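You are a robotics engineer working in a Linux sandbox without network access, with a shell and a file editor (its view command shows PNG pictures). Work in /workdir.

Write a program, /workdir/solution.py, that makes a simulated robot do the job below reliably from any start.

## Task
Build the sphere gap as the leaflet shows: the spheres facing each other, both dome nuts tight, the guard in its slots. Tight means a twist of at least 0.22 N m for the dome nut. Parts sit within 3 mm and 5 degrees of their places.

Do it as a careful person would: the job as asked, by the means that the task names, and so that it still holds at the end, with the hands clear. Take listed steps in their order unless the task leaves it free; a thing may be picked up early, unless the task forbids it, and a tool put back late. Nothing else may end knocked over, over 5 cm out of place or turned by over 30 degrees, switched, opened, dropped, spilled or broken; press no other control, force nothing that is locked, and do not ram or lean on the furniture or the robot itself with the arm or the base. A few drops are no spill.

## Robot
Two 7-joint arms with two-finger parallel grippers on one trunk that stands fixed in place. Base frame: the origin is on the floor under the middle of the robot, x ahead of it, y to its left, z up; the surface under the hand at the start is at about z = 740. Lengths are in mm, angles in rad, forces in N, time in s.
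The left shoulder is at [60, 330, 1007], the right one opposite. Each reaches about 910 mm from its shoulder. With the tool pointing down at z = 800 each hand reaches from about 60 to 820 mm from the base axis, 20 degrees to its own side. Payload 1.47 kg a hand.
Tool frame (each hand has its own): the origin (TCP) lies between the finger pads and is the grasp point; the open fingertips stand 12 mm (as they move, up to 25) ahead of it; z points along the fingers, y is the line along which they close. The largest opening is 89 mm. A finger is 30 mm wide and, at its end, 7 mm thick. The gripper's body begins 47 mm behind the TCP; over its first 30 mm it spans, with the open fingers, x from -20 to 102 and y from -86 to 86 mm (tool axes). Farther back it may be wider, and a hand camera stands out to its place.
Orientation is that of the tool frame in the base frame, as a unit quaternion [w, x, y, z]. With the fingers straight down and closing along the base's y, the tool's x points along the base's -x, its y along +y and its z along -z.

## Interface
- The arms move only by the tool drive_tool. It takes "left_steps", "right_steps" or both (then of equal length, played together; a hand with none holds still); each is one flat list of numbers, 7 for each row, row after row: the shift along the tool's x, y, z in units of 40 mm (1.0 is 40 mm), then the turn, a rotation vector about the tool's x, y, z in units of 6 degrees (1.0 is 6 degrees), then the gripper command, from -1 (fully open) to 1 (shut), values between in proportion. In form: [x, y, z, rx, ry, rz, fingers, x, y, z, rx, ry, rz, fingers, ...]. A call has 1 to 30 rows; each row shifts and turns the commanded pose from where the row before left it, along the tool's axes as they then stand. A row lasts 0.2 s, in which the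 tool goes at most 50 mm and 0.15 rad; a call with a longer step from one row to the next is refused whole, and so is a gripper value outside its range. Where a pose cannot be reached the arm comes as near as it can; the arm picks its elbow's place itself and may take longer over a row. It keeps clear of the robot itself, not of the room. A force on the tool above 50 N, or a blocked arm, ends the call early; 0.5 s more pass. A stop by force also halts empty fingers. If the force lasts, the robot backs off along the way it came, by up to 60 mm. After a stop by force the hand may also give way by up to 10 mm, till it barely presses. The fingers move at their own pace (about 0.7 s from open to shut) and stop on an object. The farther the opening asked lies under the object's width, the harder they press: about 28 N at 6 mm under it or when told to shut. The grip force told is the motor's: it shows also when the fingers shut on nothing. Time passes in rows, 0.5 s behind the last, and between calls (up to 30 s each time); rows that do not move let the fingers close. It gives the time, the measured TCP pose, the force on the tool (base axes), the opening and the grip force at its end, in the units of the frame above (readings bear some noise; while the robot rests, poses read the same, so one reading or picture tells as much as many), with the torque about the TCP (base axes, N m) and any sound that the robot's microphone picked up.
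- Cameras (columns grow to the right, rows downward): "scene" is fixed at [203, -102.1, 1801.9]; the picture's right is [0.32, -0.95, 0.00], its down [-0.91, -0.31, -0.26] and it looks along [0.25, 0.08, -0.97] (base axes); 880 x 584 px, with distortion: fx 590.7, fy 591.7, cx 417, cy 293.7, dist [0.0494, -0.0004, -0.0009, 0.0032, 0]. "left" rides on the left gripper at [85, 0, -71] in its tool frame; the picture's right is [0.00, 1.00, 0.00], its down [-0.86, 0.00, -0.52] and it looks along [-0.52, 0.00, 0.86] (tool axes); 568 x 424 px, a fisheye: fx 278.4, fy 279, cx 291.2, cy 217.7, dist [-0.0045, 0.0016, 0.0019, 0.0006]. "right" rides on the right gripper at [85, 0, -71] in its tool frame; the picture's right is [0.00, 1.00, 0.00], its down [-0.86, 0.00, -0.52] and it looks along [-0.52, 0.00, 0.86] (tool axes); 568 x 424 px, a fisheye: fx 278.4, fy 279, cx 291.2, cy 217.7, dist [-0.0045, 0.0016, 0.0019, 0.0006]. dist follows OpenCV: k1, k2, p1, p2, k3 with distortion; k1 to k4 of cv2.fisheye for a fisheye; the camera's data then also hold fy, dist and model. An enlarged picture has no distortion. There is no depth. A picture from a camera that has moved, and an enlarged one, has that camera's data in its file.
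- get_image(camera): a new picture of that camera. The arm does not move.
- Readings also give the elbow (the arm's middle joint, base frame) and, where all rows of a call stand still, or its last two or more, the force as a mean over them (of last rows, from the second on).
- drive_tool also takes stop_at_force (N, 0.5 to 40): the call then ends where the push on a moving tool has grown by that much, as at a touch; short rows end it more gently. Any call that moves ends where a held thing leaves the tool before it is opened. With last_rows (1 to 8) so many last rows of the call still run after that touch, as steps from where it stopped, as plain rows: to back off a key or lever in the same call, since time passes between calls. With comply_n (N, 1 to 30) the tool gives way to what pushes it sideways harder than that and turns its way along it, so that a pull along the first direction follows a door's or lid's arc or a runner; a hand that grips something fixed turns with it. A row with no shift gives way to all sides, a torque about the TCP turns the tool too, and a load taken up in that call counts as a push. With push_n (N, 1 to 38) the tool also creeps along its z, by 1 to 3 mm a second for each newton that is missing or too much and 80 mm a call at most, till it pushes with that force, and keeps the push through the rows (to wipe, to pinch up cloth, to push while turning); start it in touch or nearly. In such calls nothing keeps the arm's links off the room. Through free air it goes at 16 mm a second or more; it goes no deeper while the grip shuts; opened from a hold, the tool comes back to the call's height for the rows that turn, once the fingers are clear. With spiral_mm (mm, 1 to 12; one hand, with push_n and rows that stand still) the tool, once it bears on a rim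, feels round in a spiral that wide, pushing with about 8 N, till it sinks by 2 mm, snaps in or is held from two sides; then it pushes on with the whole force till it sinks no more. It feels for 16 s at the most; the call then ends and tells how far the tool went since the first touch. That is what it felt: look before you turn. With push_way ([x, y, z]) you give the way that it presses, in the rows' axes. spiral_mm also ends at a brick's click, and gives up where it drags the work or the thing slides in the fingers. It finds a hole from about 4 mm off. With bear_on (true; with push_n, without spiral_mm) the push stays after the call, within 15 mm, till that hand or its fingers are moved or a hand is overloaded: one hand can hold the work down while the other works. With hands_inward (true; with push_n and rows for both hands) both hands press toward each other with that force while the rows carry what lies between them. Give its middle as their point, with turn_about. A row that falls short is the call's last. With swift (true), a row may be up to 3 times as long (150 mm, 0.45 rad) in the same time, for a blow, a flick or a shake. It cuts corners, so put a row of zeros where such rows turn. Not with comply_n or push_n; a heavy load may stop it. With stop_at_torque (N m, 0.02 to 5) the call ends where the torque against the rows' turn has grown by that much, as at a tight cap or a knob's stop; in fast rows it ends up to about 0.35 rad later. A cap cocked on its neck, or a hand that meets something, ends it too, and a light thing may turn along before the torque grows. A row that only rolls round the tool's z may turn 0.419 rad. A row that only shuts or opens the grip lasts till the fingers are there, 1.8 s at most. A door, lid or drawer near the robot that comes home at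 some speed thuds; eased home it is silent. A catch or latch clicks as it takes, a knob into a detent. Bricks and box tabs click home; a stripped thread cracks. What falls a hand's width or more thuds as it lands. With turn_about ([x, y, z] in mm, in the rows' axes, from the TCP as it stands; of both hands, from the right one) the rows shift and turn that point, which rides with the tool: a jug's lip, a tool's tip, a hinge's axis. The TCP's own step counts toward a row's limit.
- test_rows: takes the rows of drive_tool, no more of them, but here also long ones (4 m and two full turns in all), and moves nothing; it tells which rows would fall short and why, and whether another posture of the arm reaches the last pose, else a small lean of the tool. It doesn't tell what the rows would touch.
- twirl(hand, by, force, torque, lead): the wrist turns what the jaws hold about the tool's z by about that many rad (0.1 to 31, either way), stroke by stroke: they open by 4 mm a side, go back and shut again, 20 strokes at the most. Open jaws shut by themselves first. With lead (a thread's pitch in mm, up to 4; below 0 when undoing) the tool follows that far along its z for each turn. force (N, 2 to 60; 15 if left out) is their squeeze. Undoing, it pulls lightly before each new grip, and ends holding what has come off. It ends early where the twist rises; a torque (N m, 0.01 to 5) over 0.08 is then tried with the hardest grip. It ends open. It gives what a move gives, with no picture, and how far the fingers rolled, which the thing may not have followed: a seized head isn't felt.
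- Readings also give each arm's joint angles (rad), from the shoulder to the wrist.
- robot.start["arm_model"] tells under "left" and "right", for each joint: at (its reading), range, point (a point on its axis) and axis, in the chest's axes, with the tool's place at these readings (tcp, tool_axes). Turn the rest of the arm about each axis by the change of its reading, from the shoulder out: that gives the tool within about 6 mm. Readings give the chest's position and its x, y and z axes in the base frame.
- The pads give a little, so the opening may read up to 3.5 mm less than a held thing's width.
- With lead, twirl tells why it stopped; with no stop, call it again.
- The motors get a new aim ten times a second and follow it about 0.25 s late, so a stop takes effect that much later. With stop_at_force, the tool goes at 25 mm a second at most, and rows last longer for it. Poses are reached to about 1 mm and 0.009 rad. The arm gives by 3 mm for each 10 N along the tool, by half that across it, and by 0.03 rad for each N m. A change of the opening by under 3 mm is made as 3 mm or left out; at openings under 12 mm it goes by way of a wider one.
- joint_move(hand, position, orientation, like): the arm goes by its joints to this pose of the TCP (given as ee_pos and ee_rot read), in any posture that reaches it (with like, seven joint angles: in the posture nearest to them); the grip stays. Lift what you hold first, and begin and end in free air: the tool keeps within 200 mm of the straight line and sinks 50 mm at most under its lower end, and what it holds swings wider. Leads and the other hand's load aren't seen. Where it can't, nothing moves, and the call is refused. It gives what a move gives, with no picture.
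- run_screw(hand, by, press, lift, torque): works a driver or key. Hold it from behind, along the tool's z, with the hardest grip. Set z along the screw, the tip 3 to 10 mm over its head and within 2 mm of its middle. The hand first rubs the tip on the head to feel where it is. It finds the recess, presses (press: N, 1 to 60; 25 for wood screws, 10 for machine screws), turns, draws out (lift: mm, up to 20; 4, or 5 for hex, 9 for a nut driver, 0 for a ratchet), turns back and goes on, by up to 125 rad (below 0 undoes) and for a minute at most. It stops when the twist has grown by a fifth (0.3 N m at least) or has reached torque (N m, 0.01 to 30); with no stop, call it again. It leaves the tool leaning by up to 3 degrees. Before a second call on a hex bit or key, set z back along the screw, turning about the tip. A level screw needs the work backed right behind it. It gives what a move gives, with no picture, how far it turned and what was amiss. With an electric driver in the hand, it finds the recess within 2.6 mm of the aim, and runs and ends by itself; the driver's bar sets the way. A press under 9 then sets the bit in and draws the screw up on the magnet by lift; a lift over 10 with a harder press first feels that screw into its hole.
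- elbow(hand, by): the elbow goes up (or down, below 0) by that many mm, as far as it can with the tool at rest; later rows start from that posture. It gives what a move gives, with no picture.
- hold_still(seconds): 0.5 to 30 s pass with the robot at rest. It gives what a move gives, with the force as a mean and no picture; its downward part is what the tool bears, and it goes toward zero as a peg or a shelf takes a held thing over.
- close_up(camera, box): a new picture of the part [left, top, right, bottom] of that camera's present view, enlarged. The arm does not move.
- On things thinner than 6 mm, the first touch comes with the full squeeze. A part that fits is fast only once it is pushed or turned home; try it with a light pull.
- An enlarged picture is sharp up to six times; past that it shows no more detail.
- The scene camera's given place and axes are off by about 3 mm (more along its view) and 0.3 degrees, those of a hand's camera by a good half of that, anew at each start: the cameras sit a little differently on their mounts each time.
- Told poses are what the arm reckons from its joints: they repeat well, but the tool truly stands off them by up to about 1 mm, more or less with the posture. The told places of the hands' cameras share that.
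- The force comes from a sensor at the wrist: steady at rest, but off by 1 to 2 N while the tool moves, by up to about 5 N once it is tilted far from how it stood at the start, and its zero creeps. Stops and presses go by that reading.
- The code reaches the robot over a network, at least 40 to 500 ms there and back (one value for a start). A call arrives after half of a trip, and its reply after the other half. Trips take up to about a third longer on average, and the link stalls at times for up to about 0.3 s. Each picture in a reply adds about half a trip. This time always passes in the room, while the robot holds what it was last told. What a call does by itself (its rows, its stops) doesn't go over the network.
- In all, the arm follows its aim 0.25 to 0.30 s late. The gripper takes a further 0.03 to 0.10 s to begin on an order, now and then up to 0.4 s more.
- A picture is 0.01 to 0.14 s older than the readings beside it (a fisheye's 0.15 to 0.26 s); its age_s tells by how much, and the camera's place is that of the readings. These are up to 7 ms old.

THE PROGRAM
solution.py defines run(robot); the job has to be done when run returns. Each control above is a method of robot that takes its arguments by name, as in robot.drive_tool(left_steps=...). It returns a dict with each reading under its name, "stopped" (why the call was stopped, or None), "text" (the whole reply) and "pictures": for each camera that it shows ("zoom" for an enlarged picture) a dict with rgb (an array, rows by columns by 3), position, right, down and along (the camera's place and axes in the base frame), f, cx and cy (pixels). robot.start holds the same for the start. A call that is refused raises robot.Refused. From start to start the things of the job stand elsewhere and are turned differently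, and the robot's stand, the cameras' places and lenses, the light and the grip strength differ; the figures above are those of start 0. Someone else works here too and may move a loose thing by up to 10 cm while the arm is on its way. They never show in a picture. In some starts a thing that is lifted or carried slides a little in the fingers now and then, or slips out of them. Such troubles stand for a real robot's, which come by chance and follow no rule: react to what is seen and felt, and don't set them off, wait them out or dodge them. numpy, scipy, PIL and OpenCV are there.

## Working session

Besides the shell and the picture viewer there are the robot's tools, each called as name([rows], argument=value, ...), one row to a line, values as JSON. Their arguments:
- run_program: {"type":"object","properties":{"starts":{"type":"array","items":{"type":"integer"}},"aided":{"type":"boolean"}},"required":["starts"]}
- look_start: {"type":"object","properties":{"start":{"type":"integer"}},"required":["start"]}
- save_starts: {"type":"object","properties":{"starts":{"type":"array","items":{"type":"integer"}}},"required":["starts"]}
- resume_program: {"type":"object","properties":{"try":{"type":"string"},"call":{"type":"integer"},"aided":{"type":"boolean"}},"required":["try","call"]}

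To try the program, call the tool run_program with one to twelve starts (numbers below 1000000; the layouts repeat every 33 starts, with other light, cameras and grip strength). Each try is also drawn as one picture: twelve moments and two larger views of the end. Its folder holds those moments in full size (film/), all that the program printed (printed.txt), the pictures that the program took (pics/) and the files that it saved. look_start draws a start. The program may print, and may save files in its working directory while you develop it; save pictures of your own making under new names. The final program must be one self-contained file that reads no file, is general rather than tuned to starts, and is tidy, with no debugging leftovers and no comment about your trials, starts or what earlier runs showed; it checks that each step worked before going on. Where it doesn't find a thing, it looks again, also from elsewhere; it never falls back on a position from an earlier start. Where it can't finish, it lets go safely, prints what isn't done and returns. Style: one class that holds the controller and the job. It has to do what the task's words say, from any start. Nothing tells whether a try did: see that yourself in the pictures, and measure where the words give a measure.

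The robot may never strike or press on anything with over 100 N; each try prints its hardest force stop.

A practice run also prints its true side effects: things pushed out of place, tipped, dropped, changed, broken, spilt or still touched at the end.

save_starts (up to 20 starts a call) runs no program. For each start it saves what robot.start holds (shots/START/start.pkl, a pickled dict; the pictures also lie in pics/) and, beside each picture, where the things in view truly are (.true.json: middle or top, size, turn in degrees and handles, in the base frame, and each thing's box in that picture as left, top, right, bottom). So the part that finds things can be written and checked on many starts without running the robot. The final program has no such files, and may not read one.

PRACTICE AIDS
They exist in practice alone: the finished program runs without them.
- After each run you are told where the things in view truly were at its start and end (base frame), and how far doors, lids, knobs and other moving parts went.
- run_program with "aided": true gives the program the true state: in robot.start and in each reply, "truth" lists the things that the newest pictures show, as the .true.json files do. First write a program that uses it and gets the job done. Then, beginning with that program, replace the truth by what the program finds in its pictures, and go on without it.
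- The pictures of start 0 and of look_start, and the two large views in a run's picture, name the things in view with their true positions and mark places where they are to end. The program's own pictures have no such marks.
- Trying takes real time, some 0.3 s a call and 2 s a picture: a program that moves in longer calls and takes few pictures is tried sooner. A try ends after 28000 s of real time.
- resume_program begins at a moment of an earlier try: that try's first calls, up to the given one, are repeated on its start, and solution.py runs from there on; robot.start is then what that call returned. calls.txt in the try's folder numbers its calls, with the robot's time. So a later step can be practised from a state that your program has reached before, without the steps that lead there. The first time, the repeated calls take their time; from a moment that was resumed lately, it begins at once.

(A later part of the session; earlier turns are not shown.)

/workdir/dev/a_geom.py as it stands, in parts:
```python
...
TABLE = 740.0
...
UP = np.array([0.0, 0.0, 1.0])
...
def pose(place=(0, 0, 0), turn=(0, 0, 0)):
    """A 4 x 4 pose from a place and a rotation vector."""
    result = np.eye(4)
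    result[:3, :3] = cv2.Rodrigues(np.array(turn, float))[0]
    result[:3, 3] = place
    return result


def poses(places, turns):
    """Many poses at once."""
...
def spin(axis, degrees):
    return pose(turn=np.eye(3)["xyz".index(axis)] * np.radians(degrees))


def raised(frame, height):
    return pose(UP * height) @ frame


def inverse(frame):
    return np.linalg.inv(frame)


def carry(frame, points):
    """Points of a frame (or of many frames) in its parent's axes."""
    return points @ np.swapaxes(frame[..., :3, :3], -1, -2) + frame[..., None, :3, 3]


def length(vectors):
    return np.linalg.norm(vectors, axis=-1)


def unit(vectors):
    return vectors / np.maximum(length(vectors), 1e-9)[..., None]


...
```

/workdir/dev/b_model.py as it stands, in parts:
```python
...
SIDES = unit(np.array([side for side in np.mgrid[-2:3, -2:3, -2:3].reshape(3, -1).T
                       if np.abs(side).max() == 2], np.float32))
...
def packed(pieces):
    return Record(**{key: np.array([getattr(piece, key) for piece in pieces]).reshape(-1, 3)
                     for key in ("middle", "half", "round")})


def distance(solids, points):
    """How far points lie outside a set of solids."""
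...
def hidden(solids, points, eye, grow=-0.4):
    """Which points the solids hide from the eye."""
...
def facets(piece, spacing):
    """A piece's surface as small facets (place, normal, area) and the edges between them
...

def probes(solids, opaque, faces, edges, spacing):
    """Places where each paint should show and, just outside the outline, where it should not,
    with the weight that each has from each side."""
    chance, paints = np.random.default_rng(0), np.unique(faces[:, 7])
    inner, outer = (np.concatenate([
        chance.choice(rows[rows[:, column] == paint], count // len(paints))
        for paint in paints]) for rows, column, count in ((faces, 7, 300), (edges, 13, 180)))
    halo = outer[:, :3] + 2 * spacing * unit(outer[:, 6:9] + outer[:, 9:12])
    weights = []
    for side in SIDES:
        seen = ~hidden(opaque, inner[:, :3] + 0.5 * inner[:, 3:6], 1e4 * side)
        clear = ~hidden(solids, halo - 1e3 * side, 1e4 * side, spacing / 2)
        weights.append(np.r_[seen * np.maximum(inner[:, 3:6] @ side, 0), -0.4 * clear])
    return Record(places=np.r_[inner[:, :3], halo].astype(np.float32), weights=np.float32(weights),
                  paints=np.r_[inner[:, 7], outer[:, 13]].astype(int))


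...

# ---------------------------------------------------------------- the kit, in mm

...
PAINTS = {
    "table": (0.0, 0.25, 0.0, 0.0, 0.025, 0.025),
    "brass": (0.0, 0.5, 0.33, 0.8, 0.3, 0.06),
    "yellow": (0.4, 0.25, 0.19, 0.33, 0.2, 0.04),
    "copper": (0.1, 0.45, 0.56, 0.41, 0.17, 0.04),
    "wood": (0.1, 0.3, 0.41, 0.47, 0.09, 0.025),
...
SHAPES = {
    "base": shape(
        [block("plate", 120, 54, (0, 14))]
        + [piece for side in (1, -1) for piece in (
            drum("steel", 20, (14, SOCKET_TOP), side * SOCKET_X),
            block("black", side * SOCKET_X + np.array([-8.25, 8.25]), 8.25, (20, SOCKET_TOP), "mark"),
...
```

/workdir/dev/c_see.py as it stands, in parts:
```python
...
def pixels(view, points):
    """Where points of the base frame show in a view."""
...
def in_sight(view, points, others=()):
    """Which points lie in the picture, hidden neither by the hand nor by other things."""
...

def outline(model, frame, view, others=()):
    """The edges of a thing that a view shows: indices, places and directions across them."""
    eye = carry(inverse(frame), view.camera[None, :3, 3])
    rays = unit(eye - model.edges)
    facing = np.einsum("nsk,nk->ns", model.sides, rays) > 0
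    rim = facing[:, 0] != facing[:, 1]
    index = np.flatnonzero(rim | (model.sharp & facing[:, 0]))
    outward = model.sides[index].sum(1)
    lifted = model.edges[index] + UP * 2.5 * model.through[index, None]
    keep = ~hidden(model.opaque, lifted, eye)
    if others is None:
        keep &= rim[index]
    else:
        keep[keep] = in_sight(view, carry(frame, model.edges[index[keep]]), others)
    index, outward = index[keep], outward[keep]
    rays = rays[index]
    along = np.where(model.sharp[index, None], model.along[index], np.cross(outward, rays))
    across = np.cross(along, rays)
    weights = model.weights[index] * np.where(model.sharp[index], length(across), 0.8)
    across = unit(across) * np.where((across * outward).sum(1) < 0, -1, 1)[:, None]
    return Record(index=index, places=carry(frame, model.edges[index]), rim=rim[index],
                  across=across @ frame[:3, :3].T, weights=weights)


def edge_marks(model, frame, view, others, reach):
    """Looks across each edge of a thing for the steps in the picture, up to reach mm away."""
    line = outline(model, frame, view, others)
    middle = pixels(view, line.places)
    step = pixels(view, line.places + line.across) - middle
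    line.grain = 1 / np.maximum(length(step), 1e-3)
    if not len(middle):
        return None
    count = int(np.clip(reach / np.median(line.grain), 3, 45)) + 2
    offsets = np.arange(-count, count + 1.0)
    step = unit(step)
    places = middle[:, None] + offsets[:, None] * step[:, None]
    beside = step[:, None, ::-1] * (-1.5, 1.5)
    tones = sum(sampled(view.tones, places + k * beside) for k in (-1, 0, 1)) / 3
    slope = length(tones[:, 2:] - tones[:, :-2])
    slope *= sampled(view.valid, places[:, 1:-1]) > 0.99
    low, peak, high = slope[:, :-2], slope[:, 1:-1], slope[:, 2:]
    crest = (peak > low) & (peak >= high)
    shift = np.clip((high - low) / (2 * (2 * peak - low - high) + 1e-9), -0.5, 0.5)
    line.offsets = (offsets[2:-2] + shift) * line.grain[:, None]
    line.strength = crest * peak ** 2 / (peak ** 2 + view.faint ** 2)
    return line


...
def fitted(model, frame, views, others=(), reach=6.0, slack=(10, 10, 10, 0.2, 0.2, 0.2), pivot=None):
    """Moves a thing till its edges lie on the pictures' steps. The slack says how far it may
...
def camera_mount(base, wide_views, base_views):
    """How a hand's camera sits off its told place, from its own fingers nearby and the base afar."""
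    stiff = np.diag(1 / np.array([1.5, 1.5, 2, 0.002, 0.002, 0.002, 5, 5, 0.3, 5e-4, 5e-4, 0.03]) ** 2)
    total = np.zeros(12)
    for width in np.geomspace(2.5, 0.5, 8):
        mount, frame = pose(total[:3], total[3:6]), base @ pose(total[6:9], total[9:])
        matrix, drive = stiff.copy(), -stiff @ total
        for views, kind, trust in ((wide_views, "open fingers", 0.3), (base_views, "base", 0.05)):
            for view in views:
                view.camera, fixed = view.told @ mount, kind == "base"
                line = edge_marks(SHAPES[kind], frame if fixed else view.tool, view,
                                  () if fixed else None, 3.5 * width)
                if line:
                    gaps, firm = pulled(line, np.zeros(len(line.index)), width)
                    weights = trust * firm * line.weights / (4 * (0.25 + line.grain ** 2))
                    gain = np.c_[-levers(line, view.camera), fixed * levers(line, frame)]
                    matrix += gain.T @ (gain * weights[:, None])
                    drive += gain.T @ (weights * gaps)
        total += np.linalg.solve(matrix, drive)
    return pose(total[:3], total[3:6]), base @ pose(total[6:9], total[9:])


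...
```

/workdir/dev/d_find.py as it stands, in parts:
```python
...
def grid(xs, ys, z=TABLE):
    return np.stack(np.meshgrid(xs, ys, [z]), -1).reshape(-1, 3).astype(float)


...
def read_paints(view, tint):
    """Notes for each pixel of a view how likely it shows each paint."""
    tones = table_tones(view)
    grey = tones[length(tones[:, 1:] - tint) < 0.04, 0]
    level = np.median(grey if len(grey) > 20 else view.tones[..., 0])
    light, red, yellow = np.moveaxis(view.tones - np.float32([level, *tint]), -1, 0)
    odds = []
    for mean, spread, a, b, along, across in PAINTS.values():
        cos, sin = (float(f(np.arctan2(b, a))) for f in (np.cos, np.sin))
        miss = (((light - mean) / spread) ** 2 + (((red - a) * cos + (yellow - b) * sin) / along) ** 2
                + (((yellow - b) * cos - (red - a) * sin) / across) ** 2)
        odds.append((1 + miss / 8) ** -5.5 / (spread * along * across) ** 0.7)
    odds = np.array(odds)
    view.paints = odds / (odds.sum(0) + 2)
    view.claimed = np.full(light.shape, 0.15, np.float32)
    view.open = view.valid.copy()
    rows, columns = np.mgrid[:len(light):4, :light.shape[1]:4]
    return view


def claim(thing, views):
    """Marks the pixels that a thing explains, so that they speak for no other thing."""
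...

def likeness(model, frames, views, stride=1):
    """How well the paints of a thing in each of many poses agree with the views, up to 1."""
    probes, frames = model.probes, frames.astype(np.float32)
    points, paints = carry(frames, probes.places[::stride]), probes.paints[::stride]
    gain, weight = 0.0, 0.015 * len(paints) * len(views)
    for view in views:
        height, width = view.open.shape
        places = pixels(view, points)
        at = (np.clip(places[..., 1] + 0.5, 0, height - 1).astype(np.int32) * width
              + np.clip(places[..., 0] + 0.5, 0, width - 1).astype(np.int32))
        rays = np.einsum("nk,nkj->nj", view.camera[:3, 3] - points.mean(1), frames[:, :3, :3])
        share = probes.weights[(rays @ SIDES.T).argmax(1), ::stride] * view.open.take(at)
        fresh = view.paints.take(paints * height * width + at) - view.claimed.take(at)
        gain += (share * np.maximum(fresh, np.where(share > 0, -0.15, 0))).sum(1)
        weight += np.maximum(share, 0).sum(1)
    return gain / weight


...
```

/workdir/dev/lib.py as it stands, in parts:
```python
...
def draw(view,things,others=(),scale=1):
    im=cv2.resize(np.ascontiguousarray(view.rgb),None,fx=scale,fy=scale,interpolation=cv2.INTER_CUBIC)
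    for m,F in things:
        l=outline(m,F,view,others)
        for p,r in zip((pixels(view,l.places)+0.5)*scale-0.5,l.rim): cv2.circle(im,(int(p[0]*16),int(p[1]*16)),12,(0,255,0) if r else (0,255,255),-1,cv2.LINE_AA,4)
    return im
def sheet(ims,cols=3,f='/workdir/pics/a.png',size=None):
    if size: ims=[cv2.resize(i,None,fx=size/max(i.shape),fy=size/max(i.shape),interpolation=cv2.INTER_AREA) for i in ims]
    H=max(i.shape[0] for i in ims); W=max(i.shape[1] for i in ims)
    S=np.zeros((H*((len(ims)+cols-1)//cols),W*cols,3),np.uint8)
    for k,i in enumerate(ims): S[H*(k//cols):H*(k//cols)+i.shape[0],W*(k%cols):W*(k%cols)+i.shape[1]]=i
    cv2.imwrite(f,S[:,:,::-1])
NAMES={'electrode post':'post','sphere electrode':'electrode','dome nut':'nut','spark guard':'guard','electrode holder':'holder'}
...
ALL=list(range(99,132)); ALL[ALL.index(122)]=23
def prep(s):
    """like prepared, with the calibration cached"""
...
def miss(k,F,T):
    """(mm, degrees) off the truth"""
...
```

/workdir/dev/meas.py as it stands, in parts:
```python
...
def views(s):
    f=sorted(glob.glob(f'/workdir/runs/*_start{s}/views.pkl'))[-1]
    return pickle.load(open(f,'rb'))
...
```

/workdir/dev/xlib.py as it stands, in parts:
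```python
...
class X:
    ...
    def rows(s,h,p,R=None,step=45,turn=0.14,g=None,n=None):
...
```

```bash
cd /workdir/dev && python3 - <<'EOF'
import re
b=open('b_model.py').read()
old=b[b.index('def probes('):b.index('# ---------------------------------------------------------------- the kit')]
new='''def seen_edges(model, eye):
    """The edges of a thing that face an eye in its frame, with the directions across them."""
    rays = unit(eye - model.edges)
    facing = np.einsum("nsk,nk->ns", model.sides, rays) > 0
    rim = facing[:, 0] != facing[:, 1]
    index = np.flatnonzero(rim | (model.sharp & facing[:, 0]))
    index = index[~hidden(model.opaque, model.edges[index] + UP * 2.5 * model.through[index, None], eye)]
    outward, rays, sharp = model.sides[index].sum(1), rays[index], model.sharp[index]
    across = np.cross(np.where(sharp[:, None], model.along[index], np.cross(outward, rays)), rays)
    return Record(places=model.edges[index], rim=rim[index],
                  weights=model.weights[index] * np.where(sharp, length(across), 0.8),
                  across=unit(across) * np.where((across * outward).sum(1) < 0, -1, 1)[:, None])


def probes(model, faces, edges, spacing):
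    """Places where each paint should show and, just outside the outline, where it should not,
    with the weight that each has from each side; and a sample of the edges seen from each side."""
    chance, paints = np.random.default_rng(0), np.unique(faces[:, 7])
    inner, outer = (np.concatenate([
        chance.choice(rows[rows[:, column] == paint], count // len(paints))
        for paint in paints]) for rows, column, count in ((faces, 7, 300), (edges, 13, 180)))
    halo = outer[:, :3] + 2 * spacing * unit(outer[:, 6:9] + outer[:, 9:12])
    weights, rims = [], []
    for side in SIDES:
        seen = ~hidden(model.opaque, inner[:, :3] + 0.5 * inner[:, 3:6], 1e4 * side)
        clear = ~hidden(model.solids, halo - 1e3 * side, 1e4 * side, spacing / 2)
        weights.append(np.r_[seen * np.maximum(inner[:, 3:6] @ side, 0), -0.4 * clear])
        line = seen_edges(model, 1e4 * side)
        chosen = np.searchsorted(np.cumsum(line.weights), line.weights.sum() * np.arange(0.5, 80) / 80)
        rims.append(np.r_[line.places[chosen], (line.places + line.across)[chosen]])
    return Record(places=np.r_[inner[:, :3], halo].astype(np.float32), weights=np.float32(weights),
                  paints=np.r_[inner[:, 7], outer[:, 13]].astype(int), rims=np.float32(rims))


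def shape(pieces, spacing=2.5):
    """A rigid thing: its solids, samples of its surface, its edges and probes of its looks."""
    solids = packed([piece for piece in pieces if piece.role != "mark"])
    opaque = packed([piece for piece in pieces if piece.role in ("solid", "bulk")])
    faces, edges = [], []
    for number, piece in enumerate(pieces):
        skin, rims = facets(piece, spacing)
        paint = list(PAINTS).index(piece.paint)
        if piece.role == "mark":
            rims = rims[rims[:, 2] > piece.middle[2] + piece.half[2] - 1e-6]
            rims[:, 6:12] = np.r_[UP, UP]
        else:
            skin = skin[distance(solids, skin[:, :3] + 0.3 * skin[:, 3:6]) > 0]
            faces.append(np.c_[skin, np.full((len(skin), 2), (paint, number))])
            rims = rims[distance(solids, rims[:, :3] + 0.2 * (rims[:, 6:9] + rims[:, 9:12])) > 0.05]
        if piece.role != "bulk":
            edges.append(np.c_[rims, np.full((len(rims), 2), (paint, piece.role == "mark"))])
    faces, edges = np.concatenate(faces), np.concatenate(edges)
    cells = np.round(np.c_[faces[:, :3] / (1.4 * spacing), 0.6 * faces[:, 3:6]])
    faces = faces[np.unique(cells, axis=0, return_index=True)[1]]
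    sharp = ((edges[:, 6:9] * edges[:, 9:12]).sum(1) < 0.5) | (edges[:, 14] > 0)
    low, high = faces[:, :3].min(0), faces[:, :3].max(0)
    model = Record(solids=solids, opaque=opaque, middle=(low + high) / 2, half=(high - low) / 2,
                   skin=faces[:, :3], paints=faces[:, 7].astype(int), parts=faces[:, 8].astype(int),
                   edges=edges[:, :3], along=edges[:, 3:6], sides=edges[:, 6:12].reshape(-1, 2, 3),
                   weights=edges[:, 12], sharp=sharp, through=edges[:, 14] > 0)
    model.probes = probes(model, faces, edges, spacing)
    return model


'''
open('b_model.py','w').write(b.replace(old,new))
c=open('c_see.py').read()
old=c[c.index('def outline('):c.index('def edge_marks(')]
new='''def outline(model, frame, view, others=()):
    """The edges of a thing that a view shows. For the hand's own parts, others is None."""
    line = seen_edges(model, carry(inverse(frame), view.camera[None, :3, 3]))
    places = carry(frame, line.places)
    keep = line.rim if others is None else in_sight(view, places, others)
    return Record(places=places[keep], across=line.across[keep] @ frame[:3, :3].T, weights=line.weights[keep])


'''
c=c.replace(old,new).replace('np.zeros(len(line.index))','np.zeros(len(line.places))')
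open('c_see.py','w').write(c)
l=open('lib.py').read()
l=l.replace("for p,r in zip((pixels(view,l.places)+0.5)*scale-0.5,l.rim): cv2.circle(im,(int(p[0]*16),int(p[1]*16)),12,(0,255,0) if r else (0,255,255),-1,cv2.LINE_AA,4)","for p in (pixels(view,l.places)+0.5)*scale-0.5: cv2.circle(im,(int(p[0]*16),int(p[1]*16)),12,(0,255,0),-1,cv2.LINE_AA,4)")
open('lib.py','w').write(l)

d=open('d_find.py').read()
d=d.replace('''    rows, columns = np.mgrid[:len(light):4, :light.shape[1]:4]
    return view
''','''    across, down = (cv2.Sobel(view.tones, -1, *order) / 4 for order in ((1, 0), (0, 1)))
    steps = np.array([((across * np.cos(angle) + down * np.sin(angle)) ** 2).sum(-1)
                      for angle in np.arange(8) * np.pi / 8], np.float32)
    steps = steps / (steps + view.faint ** 2) * (steps / (steps.max(0) + 1e-9)) ** 3
    view.steps = np.array([cv2.GaussianBlur(step, (0, 0), 0.8) for step in steps])
    return view
''')
old=d[d.index('def likeness('):]
new='''def cells(view, places):
    """The running numbers of the pixels at these places."""
    height, width = view.open.shape
    return (np.clip(places[..., 1] + 0.5, 0, height - 1).astype(np.int32) * width
            + np.clip(places[..., 0] + 0.5, 0, width - 1).astype(np.int32))


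def likeness(model, frames, views, stride=1, edges=0.7):
    """How well the paints and the edges of a thing in each of many poses agree with the views."""
    probes, frames = model.probes, frames.astype(np.float32)
    points, paints = carry(frames, probes.places[::stride]), probes.paints[::stride]
    gain, weight = 0.0, 0.015 * len(paints) * len(views)
    met, count = 0.0, 5.0 * len(views)
    for view in views:
        rays = np.einsum("nk,nkj->nj", view.camera[:3, 3] - points.mean(1), frames[:, :3, :3])
        sides, at = (rays @ SIDES.T).argmax(1), cells(view, pixels(view, points))
        share = probes.weights[sides, ::stride] * view.open.take(at)
        fresh = view.paints.take(paints * view.open.size + at) - view.claimed.take(at)
        gain += (share * np.maximum(fresh, np.where(share > 0, -0.15, 0))).sum(1)
        weight += np.maximum(share, 0).sum(1)
        if edges:
            inner, outer = np.split(pixels(view, carry(frames, probes.rims[sides])), 2, axis=1)
            ways = np.round(np.arctan2(*(outer - inner).T[::-1]).T * 8 / np.pi).astype(np.int32) % 8
            at = cells(view, inner)
            met += (view.open.take(at) * view.steps.take(ways * view.open.size + at)).sum(1)
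            count += view.open.take(at).sum(1)
    return gain / weight + edges * met / count


def climbed(known, model, frame, views):
    """The pose nearby with the best likeness; midway the thing is swung about its plainest spot."""
    chance = np.random.default_rng(0)
    frames = frame[None]
    for scale, swing in ((1, 0), (0.6, 0), (0.3, 0), (0.15, 1), (0.6, 0), (0.4, 0), (0.2, 0), (0.1, 0)):
        steps = chance.normal(size=(72, 6)) * known.spread * scale
        steps[:, 5] += swing * np.arange(72) * known.swing
        parents = frames[np.arange(72) % len(frames) * (1 - swing)]
        pivots = poses(carry(parents, np.array([known.spot]))[:, 0], (0, 0, 0))
        frames = np.r_[frames, pivots @ poses(steps[:, :3], steps[:, 3:]) @ inverse(pivots) @ parents]
        lowest = carry(frames, model.skin[::9])[..., 2].min(1)
        scores = likeness(model, frames, views, 2) - 0.03 * np.maximum(TABLE - 1 - lowest, 0)
        frames = frames[np.argsort(-scores)[:5]]
    return frames[0]


def candidates(kind, places, views, count):
    """The most promising poses of a kind of thing that rests at one of the places."""
    model, known = SHAPES[kind], KINDS[kind]
    rests = [spin("z", yaw) @ rest for rest, yaws in known.rests for yaw in yaws]
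    rests = [pose(-carry(rest, model.middle[None])[0] * (1, 1, 0)) @ rest for rest in rests]
    shifts = poses(places, (0, 0, 0))
    scores = np.array([likeness(model, shifts @ rest, views, 9, 0) for rest in rests])
    found = []
    for _ in range(count):
        rest, place = np.unravel_index(scores.argmax(), scores.shape)
        found.append(climbed(known, model, shifts[place] @ rests[rest], views))
        scores[max(rest - 1, 0):rest + 2, length(places - places[place]) < 2.5 * known.step] = -1
        scores[:, length(places - places[place]) < 3.5 * known.step] *= 0.8
    return found


def every(degrees, end=360):
    return range(0, end, degrees)


KINDS = {
    "base": Record(step=16, spread=(8, 8, 0, 0, 0, 0.1), spot=(0, 0, 0), swing=0, rests=[(pose(), every(12, 180))]),
    "leaflet": Record(step=24, spread=(12, 30, 0, 0, 0, 0.06), spot=(0, 0, 0), swing=0,
                      rests=[(spin("x", -30), range(-130, -49, 8))]),
    "holder": Record(step=24, spread=(12, 12, 0, 0, 0, 0.12), spot=(0, 0, 0), swing=np.pi, rests=[(pose(), every(15))]),
    "guard": Record(step=14, spread=(7, 7, 2, 0, 0, 0.15), spot=(0, 0, 84), swing=np.pi / 36, rests=[
        (pose(), every(15, 180)), (raised(spin("x", 90), 34), every(20)), (raised(spin("y", 90), 40), every(20))]),
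    "post": Record(step=16, spread=(7, 7, 7, 0.15, 0.15, 0.3), spot=(0, 0, 104), swing=np.pi / 36, rests=[
        (pose(UP * 4), every(45, 180)), (raised(spin("x", 90), 22), every(24))]),
    "electrode": Record(step=16, spread=(7, 7, 7, 0.12, 0.12, 0.15), spot=(0, 0, 50), swing=np.pi / 36, rests=[
        (raised(spin("y", 86), 18), every(20)), (raised(spin("y", 90), 34), every(20))]),
    "nut": Record(step=10, spread=(5, 5, 4, 0, 0, 0), spot=(0, 0, 0), swing=0, rests=[(pose(UP * 3), [0])]),
}
'''
open('d_find.py','w').write(d.replace(old,new))
EOF
cat > t2.py <<'EOF'
from lib import *
args=sys.argv[1:]
SS=ALL[int(args[0][1])::2] if args[0][0]=='p' else [int(a) for a in args]
for s in SS:
    V,W,T,cal=prep(s); t0=time.time()
    things=[]; out=f'{s} '
    for k,n in (('base',1),('leaflet',1),('holder',1),('guard',1),('post',2),('electrode',2),('nut',2)):
        st=KINDS[k].step; t1=time.time()
        if k=='base': P=grid(np.arange(330,720,st),np.arange(-250,300,st))
        else: P=grid(np.arange(-230,320,st),np.arange(-400,380,st))+things[0].frame[:3,3]*(1,1,0)
        C=candidates(k,P,W,3*n+1)
        for i in range(n):
            sc=likeness(SHAPES[k],np.array(C),W); F=C.pop(sc.argmax())
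            G,met=fitted(SHAPES[k],F,W,things,reach=5,slack=np.array(KINDS[k].spread)+[0,0,.3,.002,.002,.002],pivot=pose(carry(F,SHAPES[k].middle[None])[0]))
            th=Record(kind=k,shape=SHAPES[k],frame=G); things.append(th); claim(th,W)
            d,a=miss(k,G,T); bad=d>5 or a>8
            out+='%s%.2f'%(k[0],sc.max())+(' [!%.0f/%.0f>%.0f/%.0f] '%(*miss(k,F,T),d,a) if bad else ' ')
            if i==n-1 and n>1: out+='(%.2f) '%likeness(SHAPES[k],np.array(C),W).max()
    print(out,'%.0fs'%(time.time()-t0),flush=True)
    if len(SS)==1:
        sheet([draw(v,[(t.shape,t.frame) for t in things]) for v in W[2:8]],2)
EOF
cat > par.sh <<'EOF'
cd /workdir/dev; export OMP_NUM_THREADS=1 OPENBLAS_NUM_THREADS=1; python3 $1 p0 > o0.txt 2>&1 & python3 $1 p1 > o1.txt 2>&1; wait; sort -n o0.txt o1.txt
EOF
time python3 -c "import lib"; time sh par.sh t2.py
```

```text
23 b0.84 l0.39 [!106/1>106/1] h0.98 g0.75 p0.57 p0.53 (0.26) e0.78 e0.73 (0.34) n0.97 n0.74 (0.50)  9s
99 b0.75 l0.76 h0.93 g0.75 p0.66 p0.45 (0.26) e0.76 e0.73 (0.36) n1.07 n1.05 (0.55)  9s
100 b0.70 l0.67 h0.88 g0.60 p0.62 p0.44 (0.25) e0.67 e0.63 (0.34) n0.88 n0.74 (0.41)  8s
101 b0.80 l0.66 h0.79 [!1/179>2/180] g0.73 p0.57 p0.55 (0.26) e0.74 e0.74 (0.38) n1.07 n0.89 (0.54)  8s
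102 b0.58 l0.42 h0.62 g0.28 [!559/90>557/90] p0.58 p0.55 (0.27) e0.61 e0.53 (0.32) n0.87 n0.68 (0.28)  8s
103 b0.77 l0.57 h0.88 g0.70 p0.61 p0.54 (0.26) e0.76 e0.64 (0.35) n1.03 n0.94 (0.53)  9s
104 b0.64 l0.70 h0.86 [!4/1>5/0] g0.71 p0.62 p0.59 (0.26) e0.72 e0.71 (0.37) n1.06 n1.02 (0.52)  9s
105 b0.70 l0.82 h0.91 g0.72 p0.60 p0.51 (0.24) e0.76 e0.76 (0.37) n0.95 n0.92 (0.49)  8s
106 b0.78 l0.72 h0.91 g0.67 p0.63 p0.62 (0.33) e0.78 e0.73 (0.38) n1.00 n0.95 (0.52)  8s
107 b0.79 l0.74 h0.82 g0.64 p0.62 p0.57 (0.26) e0.63 e0.61 (0.34) n1.03 n0.93 (0.54)  8s
108 b0.77 l0.52 h0.86 g0.33 [!107/90>105/90] p0.48 [!2/32>3/30] p0.47 [!3/86>3/86] (0.20) e0.69 e0.56 (0.33) n1.00 n0.95 (0.34)  8s
109 b0.86 l0.74 h0.88 g0.72 p0.61 p0.56 (0.27) e0.81 e0.72 (0.36) n1.07 n1.05 (0.53)  8s
110 b0.59 l0.70 h0.88 g0.63 p0.59 p0.59 (0.23) e0.59 e0.59 (0.30) n0.93 n0.90 (0.47)  9s
111 b0.69 l0.77 h0.87 g0.66 p0.60 p0.52 (0.24) e0.72 e0.67 (0.36) n1.04 n0.92 (0.52)  8s
112 b0.72 l0.87 h0.96 g0.78 p0.60 p0.54 (0.25) e0.75 e0.68 (0.34) n1.07 n0.86 (0.34)  9s
113 b0.46 l0.66 h0.86 g0.35 [!271/90>270/90] p0.53 p0.45 (0.24) e0.71 e0.48 (0.38) n1.07 n0.83 (0.53)  8s
114 b0.75 l0.86 h0.99 g0.72 p0.63 p0.59 [!3/20>2/9] (0.32) e0.78 e0.77 (0.40) n1.08 n1.03 (0.55)  9s
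115 b0.68 l0.85 h0.89 g0.78 p0.60 p0.58 (0.24) e0.79 e0.61 (0.38) n0.84 n0.72 (0.32)  8s
116 b0.74 l0.73 h0.89 g0.79 p0.58 p0.56 (0.23) e0.74 e0.72 (0.37) n1.10 n0.78 (0.56)  9s
117 b0.73 l0.74 h0.73 g0.64 p0.58 p0.26 [!16/83>15/81] (0.16) e0.69 e0.33 (0.33) n0.99 n0.82 [!3/0>5/0] (0.41)  8s
118 b0.63 l0.83 h0.84 g0.25 [!571/90>567/90] p0.65 p0.55 (0.27) e0.68 e0.68 (0.35) n1.03 n0.95 (0.12)  9s
119 b0.76 l0.68 h0.96 g0.76 p0.59 p0.53 (0.25) e0.79 e0.70 (0.35) n1.04 n1.03 (0.54)  9s
120 b0.65 l0.67 h0.91 [!5/1>5/0] g0.76 p0.59 p0.58 (0.22) e0.81 e0.79 (0.37) n1.08 n0.92 (0.48)  9s
121 b0.78 l0.84 h0.93 [!4/1>6/1] g0.74 p0.63 p0.58 (0.29) e0.77 e0.74 (0.41) n1.08 n1.07 (0.55)  8s
123 b0.77 l0.79 h0.94 g0.73 p0.56 p0.50 (0.22) e0.80 e0.70 (0.39) n1.07 n1.05 (0.42)  8s
124 b0.66 l0.68 h0.79 g0.63 p0.57 p0.56 (0.22) e0.77 e0.60 (0.37) n1.05 n0.86 (0.53)  9s
125 b0.74 l0.83 h0.92 g0.61 p0.66 p0.54 (0.29) e0.72 e0.66 (0.35) n0.97 n0.95 (0.52)  8s
126 b0.80 l0.83 h0.86 [!5/0>5/1] g0.76 p0.61 p0.57 (0.26) e0.70 e0.53 (0.37) n1.07 n0.86 (0.55)  9s
127 b0.60 l0.67 h0.71 g0.26 [!558/90>558/90] p0.63 p0.57 (0.27) e0.64 e0.60 (0.33) n1.08 n1.00 (0.53)  9s
128 b0.77 l0.79 h0.95 [!5/1>5/0] g0.27 [!578/90>577/90] p0.61 p0.48 (0.24) e0.73 e0.71 (0.37) n1.03 n0.98 (0.51)  9s
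129 b0.80 l0.51 h0.84 g0.65 p0.50 p0.49 (0.25) e0.74 e0.74 (0.40) n1.03 n0.97 (0.53)  9s
130 b0.81 l0.78 h0.88 g0.69 p0.54 p0.54 [!2/88>1/89] (0.25) e0.77 e0.71 (0.39) n1.02 n0.85 (0.43)  9s
131 b0.28 [!117/77>118/76] l0.77 h0.97 g0.73 p0.59 p0.58 (0.27) e0.78 e0.77 (0.37) n1.07 n1.07 (0.45)  8s
real	0m1.847s
user	0m1.909s
sys	0m0.084s

real	2m46.853s
user	5m21.147s
sys	0m2.255s
```

```bash
cd /workdir/dev && python3 t2.py 131 && cp ../pics/a.png ../pics/b.png && python3 t2.py 108
```

```text
131 b0.28 [!117/77>118/76] l0.77 h0.97 g0.73 p0.59 p0.58 (0.27) e0.78 e0.77 (0.37) n1.07 n1.07 (0.45)  9s
108 b0.77 l0.52 h0.86 g0.33 [!107/90>105/90] p0.48 [!2/32>3/30] p0.47 [!3/86>3/86] (0.20) e0.69 e0.56 (0.33) n1.00 n0.95 (0.34)  9s
```

View /workdir/pics/b.png

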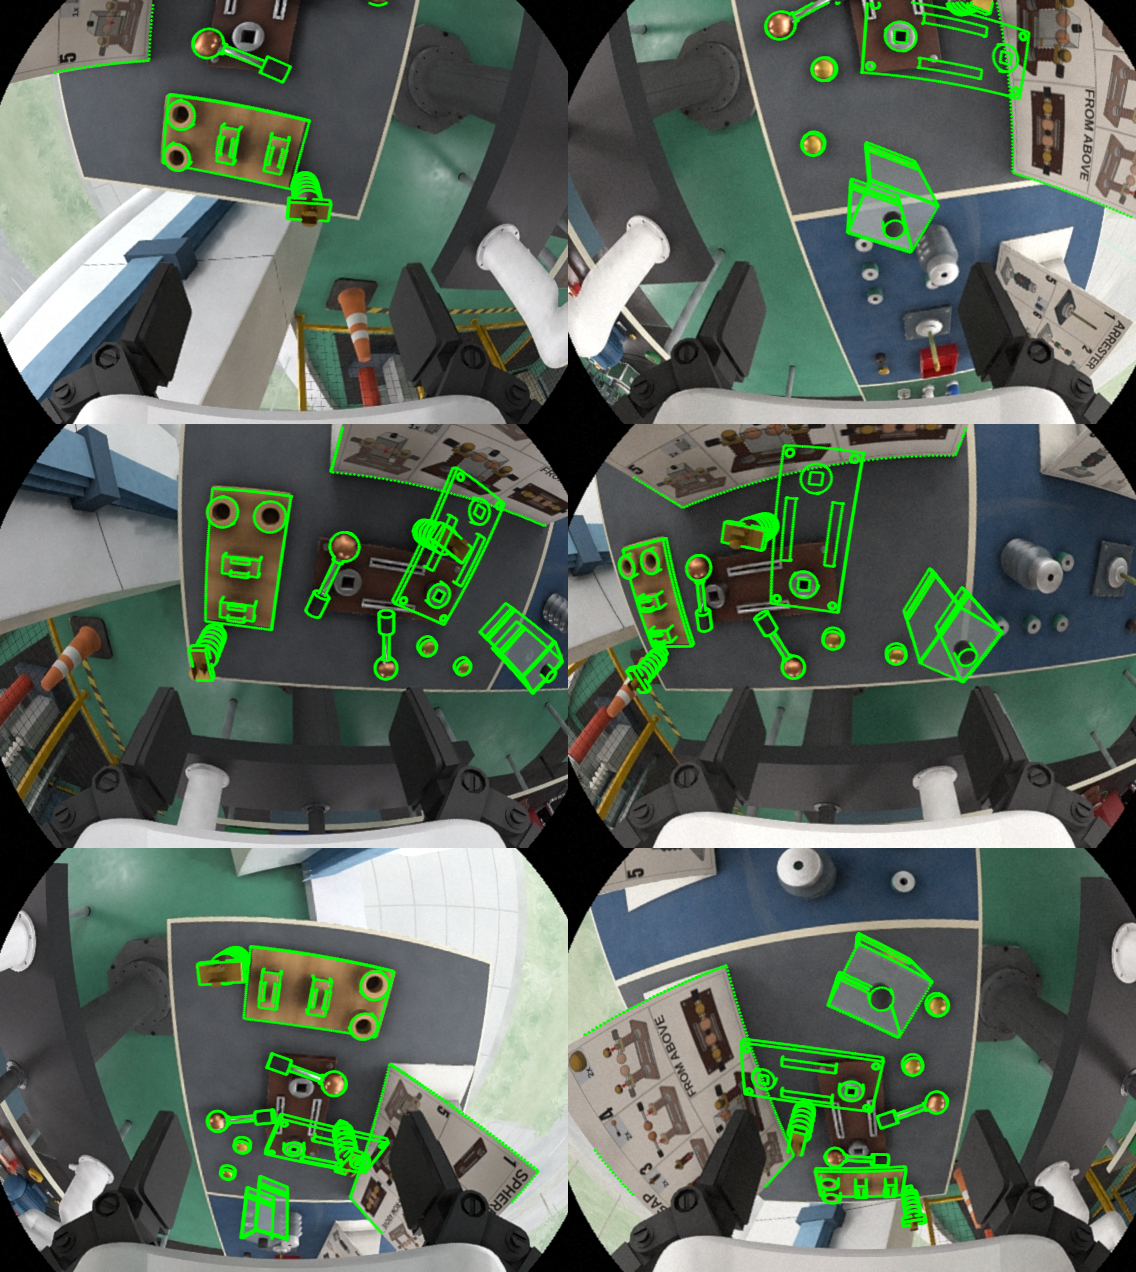

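View /workdir/pics/a.png

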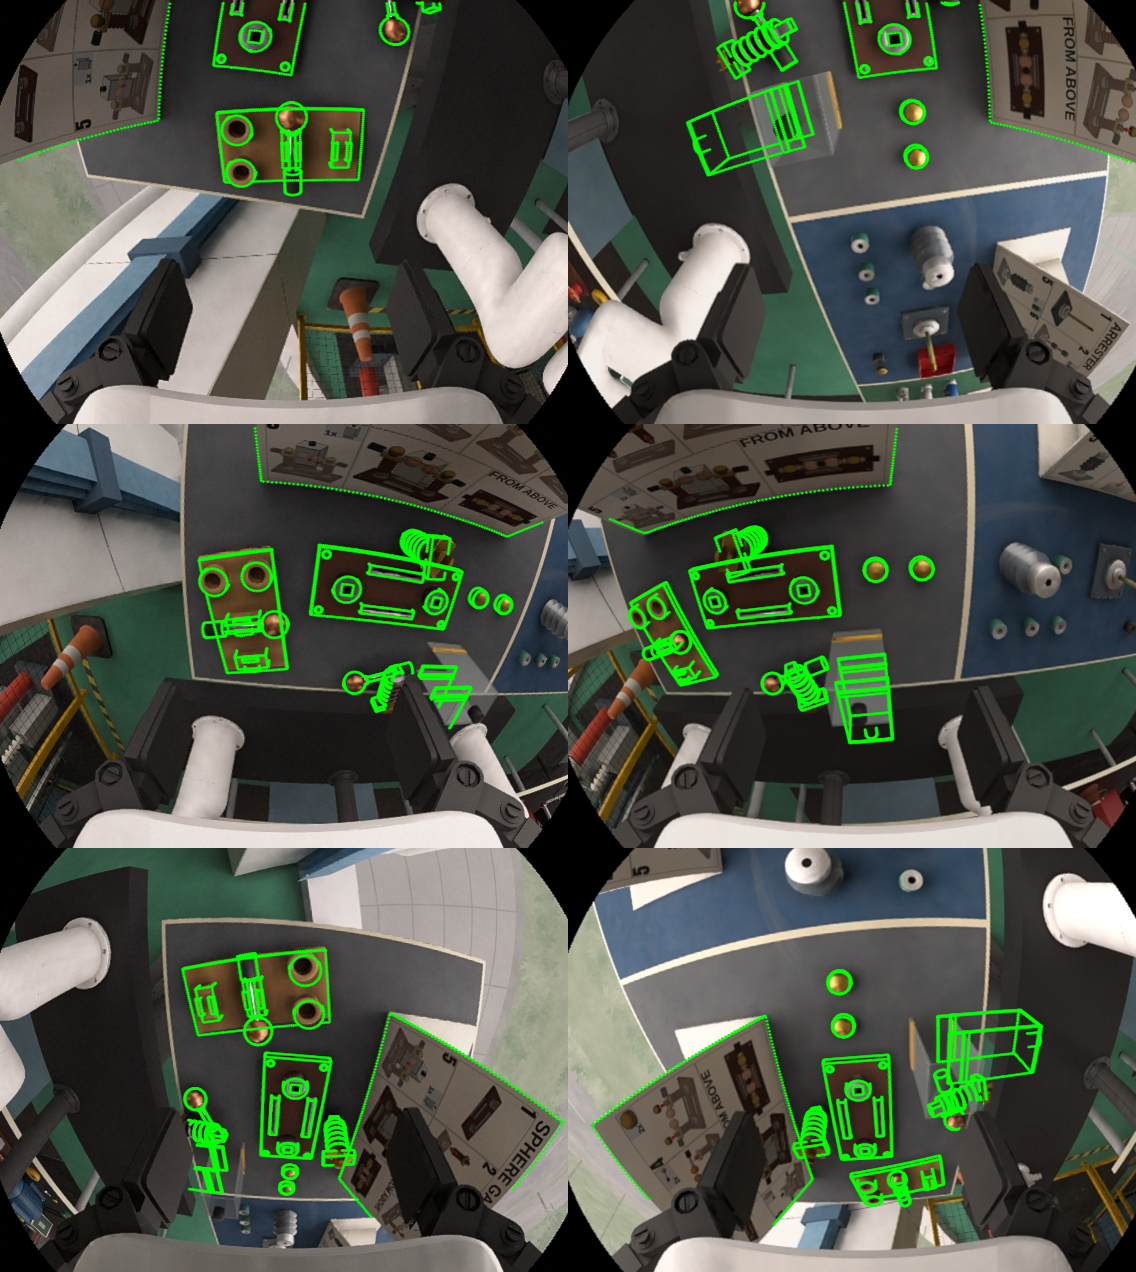

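```bash
cd /workdir/dev && python3 - <<'EOF'
b=open('b_model.py').read()
b=b.replace("return Record(places=model.edges[index], rim=rim[index],\n","return Record(places=model.edges[index], rim=rim[index], index=index,\n")
b=b.replace('''        chosen = np.searchsorted(np.cumsum(line.weights), line.weights.sum() * np.arange(0.5, 80) / 80)
''','''        of_paint = edges[line.index, 13].astype(int)
        running = np.cumsum(line.weights / np.bincount(of_paint, line.weights)[of_paint] ** 0.7)
        chosen = np.searchsorted(running, running[-1] * np.arange(0.5, 80) / 80)
''')
open('b_model.py','w').write(b)
d=open('d_find.py').read()
old=d[d.index('def candidates('):d.index('def every(')]
new='''def candidates(kind, places, views, count):
    """The most promising poses of a kind of thing that rests at one of the places, best first."""
    model, known, chance, found = SHAPES[kind], KINDS[kind], np.random.default_rng(0), []
    for rest, yaws in known.rests:
        rest = pose(-carry(rest, model.middle[None])[0] * (1, 1, 0)) @ rest
        frames = poses(places, (0, 0, 0)) @ np.array([spin("z", yaw) @ rest for yaw in yaws])[:, None]
        scores = np.concatenate([likeness(model, row, views, 9, 0) for row in frames])
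        frames = frames.reshape(-1, 4, 4)[np.argsort(-scores)[:400]]
        frames = shaken(known, np.tile(frames, (4, 1, 1)), 0.6 * chance.normal(size=(4 * len(frames), 6)))
        scores, middles = likeness(model, frames, views, 4), carry(frames, model.middle[None])[:, 0]
        for _ in range(count):
            best = scores.argmax()
            found.append(climbed(known, model, frames[best], views))
            scores[length(middles - middles[best]) < 2.5 * known.step] -= 0.15
    return np.array(found)[np.argsort(-likeness(model, np.array(found), views))]


'''
d=d.replace(old,new)
old=d[d.index('def climbed('):d.index('def candidates(')]
new='''def shaken(known, frames, steps, swings=0.0):
    """Poses shifted and turned about the thing's plainest spot, by steps in units of its spread."""
    steps = steps * known.spread
    steps[:, 5] += swings * known.swing
    pivots = poses(carry(frames, np.array([known.spot]))[:, 0], (0, 0, 0))
    return pivots @ poses(steps[:, :3], steps[:, 3:]) @ inverse(pivots) @ frames


def climbed(known, model, frame, views):
    """The pose nearby with the best likeness; midway the thing is swung round once."""
    chance, frames, tries = np.random.default_rng(0), frame[None], np.arange(72)
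    for scale, swing in ((0.8, 0), (0.4, 0), (0.15, 1), (0.6, 0), (0.4, 0), (0.2, 0), (0.1, 0)):
        parents = frames[tries % len(frames) * (1 - swing)]
        frames = np.r_[frames, shaken(known, parents, scale * chance.normal(size=(72, 6)), swing * tries)]
        lowest = carry(frames, model.skin[::9])[..., 2].min(1)
        scores = likeness(model, frames, views, 2) - 0.03 * np.maximum(TABLE - 1 - lowest, 0)
        frames = frames[np.argsort(-scores)[:5]]
    return frames[0]


'''
d=d.replace(old,new)
open('d_find.py','w').write(d)
t=open('t2.py').read()
t=t.replace("C=candidates(k,P,W,3*n+1)","C=list(candidates(k,P,W,2*n+1))").replace("np.arange(-230,320,st),np.arange(-400,380,st)","np.arange(-220,300,st),np.arange(-370,340,st)")
open('t2.py','w').write(t)
EOF
time sh par.sh t2.py
```

```text
23 b0.84 l0.65 h0.97 g0.76 p0.62 p0.57 (0.29) e0.78 e0.73 (0.35) n0.97 n0.75 (0.50)  10s
99 b0.74 l0.76 h0.93 g0.77 p0.67 p0.45 (0.30) e0.76 e0.75 (0.36) n1.06 n1.05 (0.55)  9s
100 b0.69 l0.66 h0.88 g0.63 p0.64 p0.44 (0.29) e0.67 e0.63 (0.34) n0.88 n0.75 (0.46)  10s
101 b0.79 l0.66 h0.79 [!1/179>2/180] g0.76 p0.60 p0.56 (0.28) e0.74 e0.73 (0.39) n1.06 n0.89 (0.54)  9s
102 b0.57 l0.43 h0.62 g0.63 p0.62 p0.57 (0.30) e0.61 e0.61 (0.33) n0.87 n0.68 (0.44)  10s
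103 b0.76 l0.57 h0.87 g0.73 p0.59 p0.56 (0.27) e0.76 e0.64 (0.35) n1.03 n0.94 (0.53)  10s
104 b0.63 l0.70 h0.86 [!4/1>5/0] g0.74 p0.64 p0.59 (0.32) e0.72 e0.70 (0.37) n1.06 n1.02 (0.53)  10s
105 b0.70 l0.82 h0.90 g0.75 p0.63 p0.55 (0.30) e0.76 e0.75 (0.37) n0.95 n0.92 (0.51)  10s
106 b0.77 l0.71 h0.92 g0.69 p0.66 p0.66 (0.32) e0.77 e0.74 (0.37) n1.00 n0.95 (0.52)  10s
107 b0.79 l0.75 h0.83 g0.65 p0.63 p0.58 (0.28) e0.63 e0.62 (0.33) n1.03 n0.93 (0.54)  10s
108 b0.76 l0.74 h0.86 g0.79 p0.53 p0.39 [!10/84>9/84] (0.27) e0.67 e0.56 (0.32) n1.00 n0.94 (0.52)  10s
109 b0.85 l0.75 h0.87 g0.74 p0.63 p0.57 (0.31) e0.82 e0.71 (0.38) n1.07 n1.05 (0.56)  10s
110 b0.59 l0.71 h0.88 g0.64 p0.62 p0.60 (0.26) e0.60 e0.60 (0.31) n0.92 n0.90 (0.47)  10s
111 b0.70 l0.77 h0.87 g0.67 p0.64 p0.53 (0.29) e0.73 e0.66 (0.37) n1.03 n0.92 (0.52)  10s
112 b0.70 l0.87 h0.96 g0.77 p0.61 p0.53 (0.27) e0.77 e0.67 (0.36) n1.07 n0.86 (0.56)  10s
113 b0.56 l0.66 h0.86 g0.71 p0.54 p0.49 (0.26) e0.72 e0.72 (0.38) n1.07 n0.83 (0.53)  10s
114 b0.74 l0.85 h0.99 g0.74 p0.64 p0.62 (0.31) e0.78 e0.78 (0.41) n1.08 n1.03 (0.55)  10s
115 b0.68 l0.85 h0.89 g0.81 p0.62 p0.58 (0.27) e0.79 e0.61 (0.38) n0.83 n0.72 (0.43)  10s
116 b0.72 l0.73 h0.89 g0.82 p0.60 p0.59 (0.30) e0.76 e0.72 (0.36) n1.10 n0.77 (0.56)  10s
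117 b0.72 l0.74 h0.72 g0.65 p0.61 p0.28 (0.28) e0.69 e0.55 (0.33) n0.99 n0.82 [!3/0>5/0] (0.50)  10s
118 b0.62 l0.83 h0.83 g0.62 p0.67 p0.56 (0.31) e0.68 e0.68 (0.36) n1.03 n0.95 (0.51)  10s
119 b0.75 l0.69 h0.96 g0.78 p0.63 p0.57 (0.28) e0.77 e0.70 (0.35) n1.04 n1.03 (0.54)  9s
120 b0.65 l0.68 h0.91 [!5/1>5/0] g0.78 p0.59 p0.59 (0.25) e0.81 e0.79 (0.40) n1.08 n0.92 (0.55)  9s
121 b0.77 l0.85 h0.92 [!5/0>6/1] g0.76 p0.61 p0.59 (0.31) e0.76 e0.75 (0.41) n1.08 n1.07 (0.55)  9s
123 b0.76 l0.79 h0.93 g0.74 p0.60 p0.52 (0.27) e0.80 e0.68 (0.39) n1.08 n1.05 (0.56)  9s
124 b0.66 l0.75 h0.79 g0.64 p0.57 p0.57 (0.25) e0.78 e0.59 (0.38) n1.05 n0.86 (0.53)  10s
125 b0.74 l0.83 h0.91 g0.64 p0.69 p0.57 (0.32) e0.73 e0.68 (0.37) n0.97 n0.95 (0.52)  10s
126 b0.79 l0.83 h0.86 [!5/0>5/1] g0.78 p0.62 p0.60 (0.28) e0.70 e0.56 (0.37) n1.06 n0.86 (0.55)  10s
127 b0.57 l0.67 h0.71 g0.74 p0.66 p0.56 (0.30) e0.65 e0.62 (0.35) n1.08 n1.00 (0.53)  10s
128 b0.77 l0.79 h0.95 [!3/1>5/0] g0.75 p0.63 p0.49 (0.27) e0.74 e0.70 (0.38) n1.02 n0.98 (0.51)  10s
129 b0.80 l0.73 h0.84 g0.68 p0.54 p0.47 (0.29) e0.75 e0.75 (0.41) n1.03 n0.97 (0.53)  9s
130 b0.80 l0.78 h0.88 g0.70 p0.56 p0.52 [!3/87>2/89] (0.26) e0.79 e0.71 (0.40) n1.02 n0.83 (0.54)  10s
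131 b0.72 l0.78 h0.97 g0.76 p0.60 p0.58 (0.28) e0.77 e0.77 (0.38) n1.07 n1.07 (0.56)  9s
real	3m9.410s
user	6m2.091s
sys	0m2.268s
```

```bash
cd /workdir/dev && cat > t8.py <<'EOF'
from lib import *
ims=[]
for s,name,near in ((108,'electrode post',(300,30)),(130,'electrode post',None),(117,'electrode post',None),(101,'electrode holder',None),(121,'electrode holder',None)):
    V,W,T,cal=prep(s); k=NAMES[name]
    tt=[t for t in T if t['name']==name]; print(s,[(t['centre'],t['yaw'],t['tilt']) for t in tt])
    t=max(tt,key=lambda t:t['tilt']+t['centre'][2]*.01)
    Z=[v for v in V if v.tag==name and length(pixels(v,np.array([t['centre']]))[0]-np.array(v.valid.shape[::-1])/2)<60]
    st=KINDS[k].step; P=grid(np.arange(-40,41,st),np.arange(-40,41,st))+np.array(t['centre'])*(1,1,0)
    C=candidates(k,P,W,3); print(likeness(SHAPES[k],C,W),miss(k,C[0],T),len(Z))
    for v in Z[:3]: ims.append(draw(v,[(SHAPES[k],C[0])]))
    ims+= [ims[-1]*0]*(-len(ims)%3)
sheet(ims,3,size=380)
EOF
python3 t8.py
```

```text
108 [([523.0, 28.0, 802.0], -22.0, 0), ([261.0, -4.0, 775.0], 9.0, 103)]
[0.45 0.45 0.31 0.25 0.21 0.2 ] (np.float64(3.2459328013244795), np.float64(87.35745014827602)) 2
130 [([363.0, 13.0, 763.0], -53.0, 84), ([630.0, 211.0, 802.0], 74.0, 0)]
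[0.53 0.53 0.53 0.21 0.16 0.13] (np.float64(3.4734781760893525), np.float64(89.30703242685111)) 3
117 [([320.0, 150.0, 802.0], 66.0, 0), ([519.0, 118.0, 782.0], -88.0, 55)]
[0.28 0.27 0.25 0.17 0.17 0.11] (np.float64(21.436065067636683), np.float64(79.09801813220498)) 3
101 [([431.0, 238.0, 760.0], -94.0, 0)]
[0.79 0.79 0.79] (np.float64(1.7474901489814874), np.float64(179.5259332136805)) 3
121 [([483.0, 226.0, 760.0], -93.0, 0)]
[0.93 0.93 0.61] (np.float64(5.087744824606155), np.float64(0.11277202761621787)) 3
```

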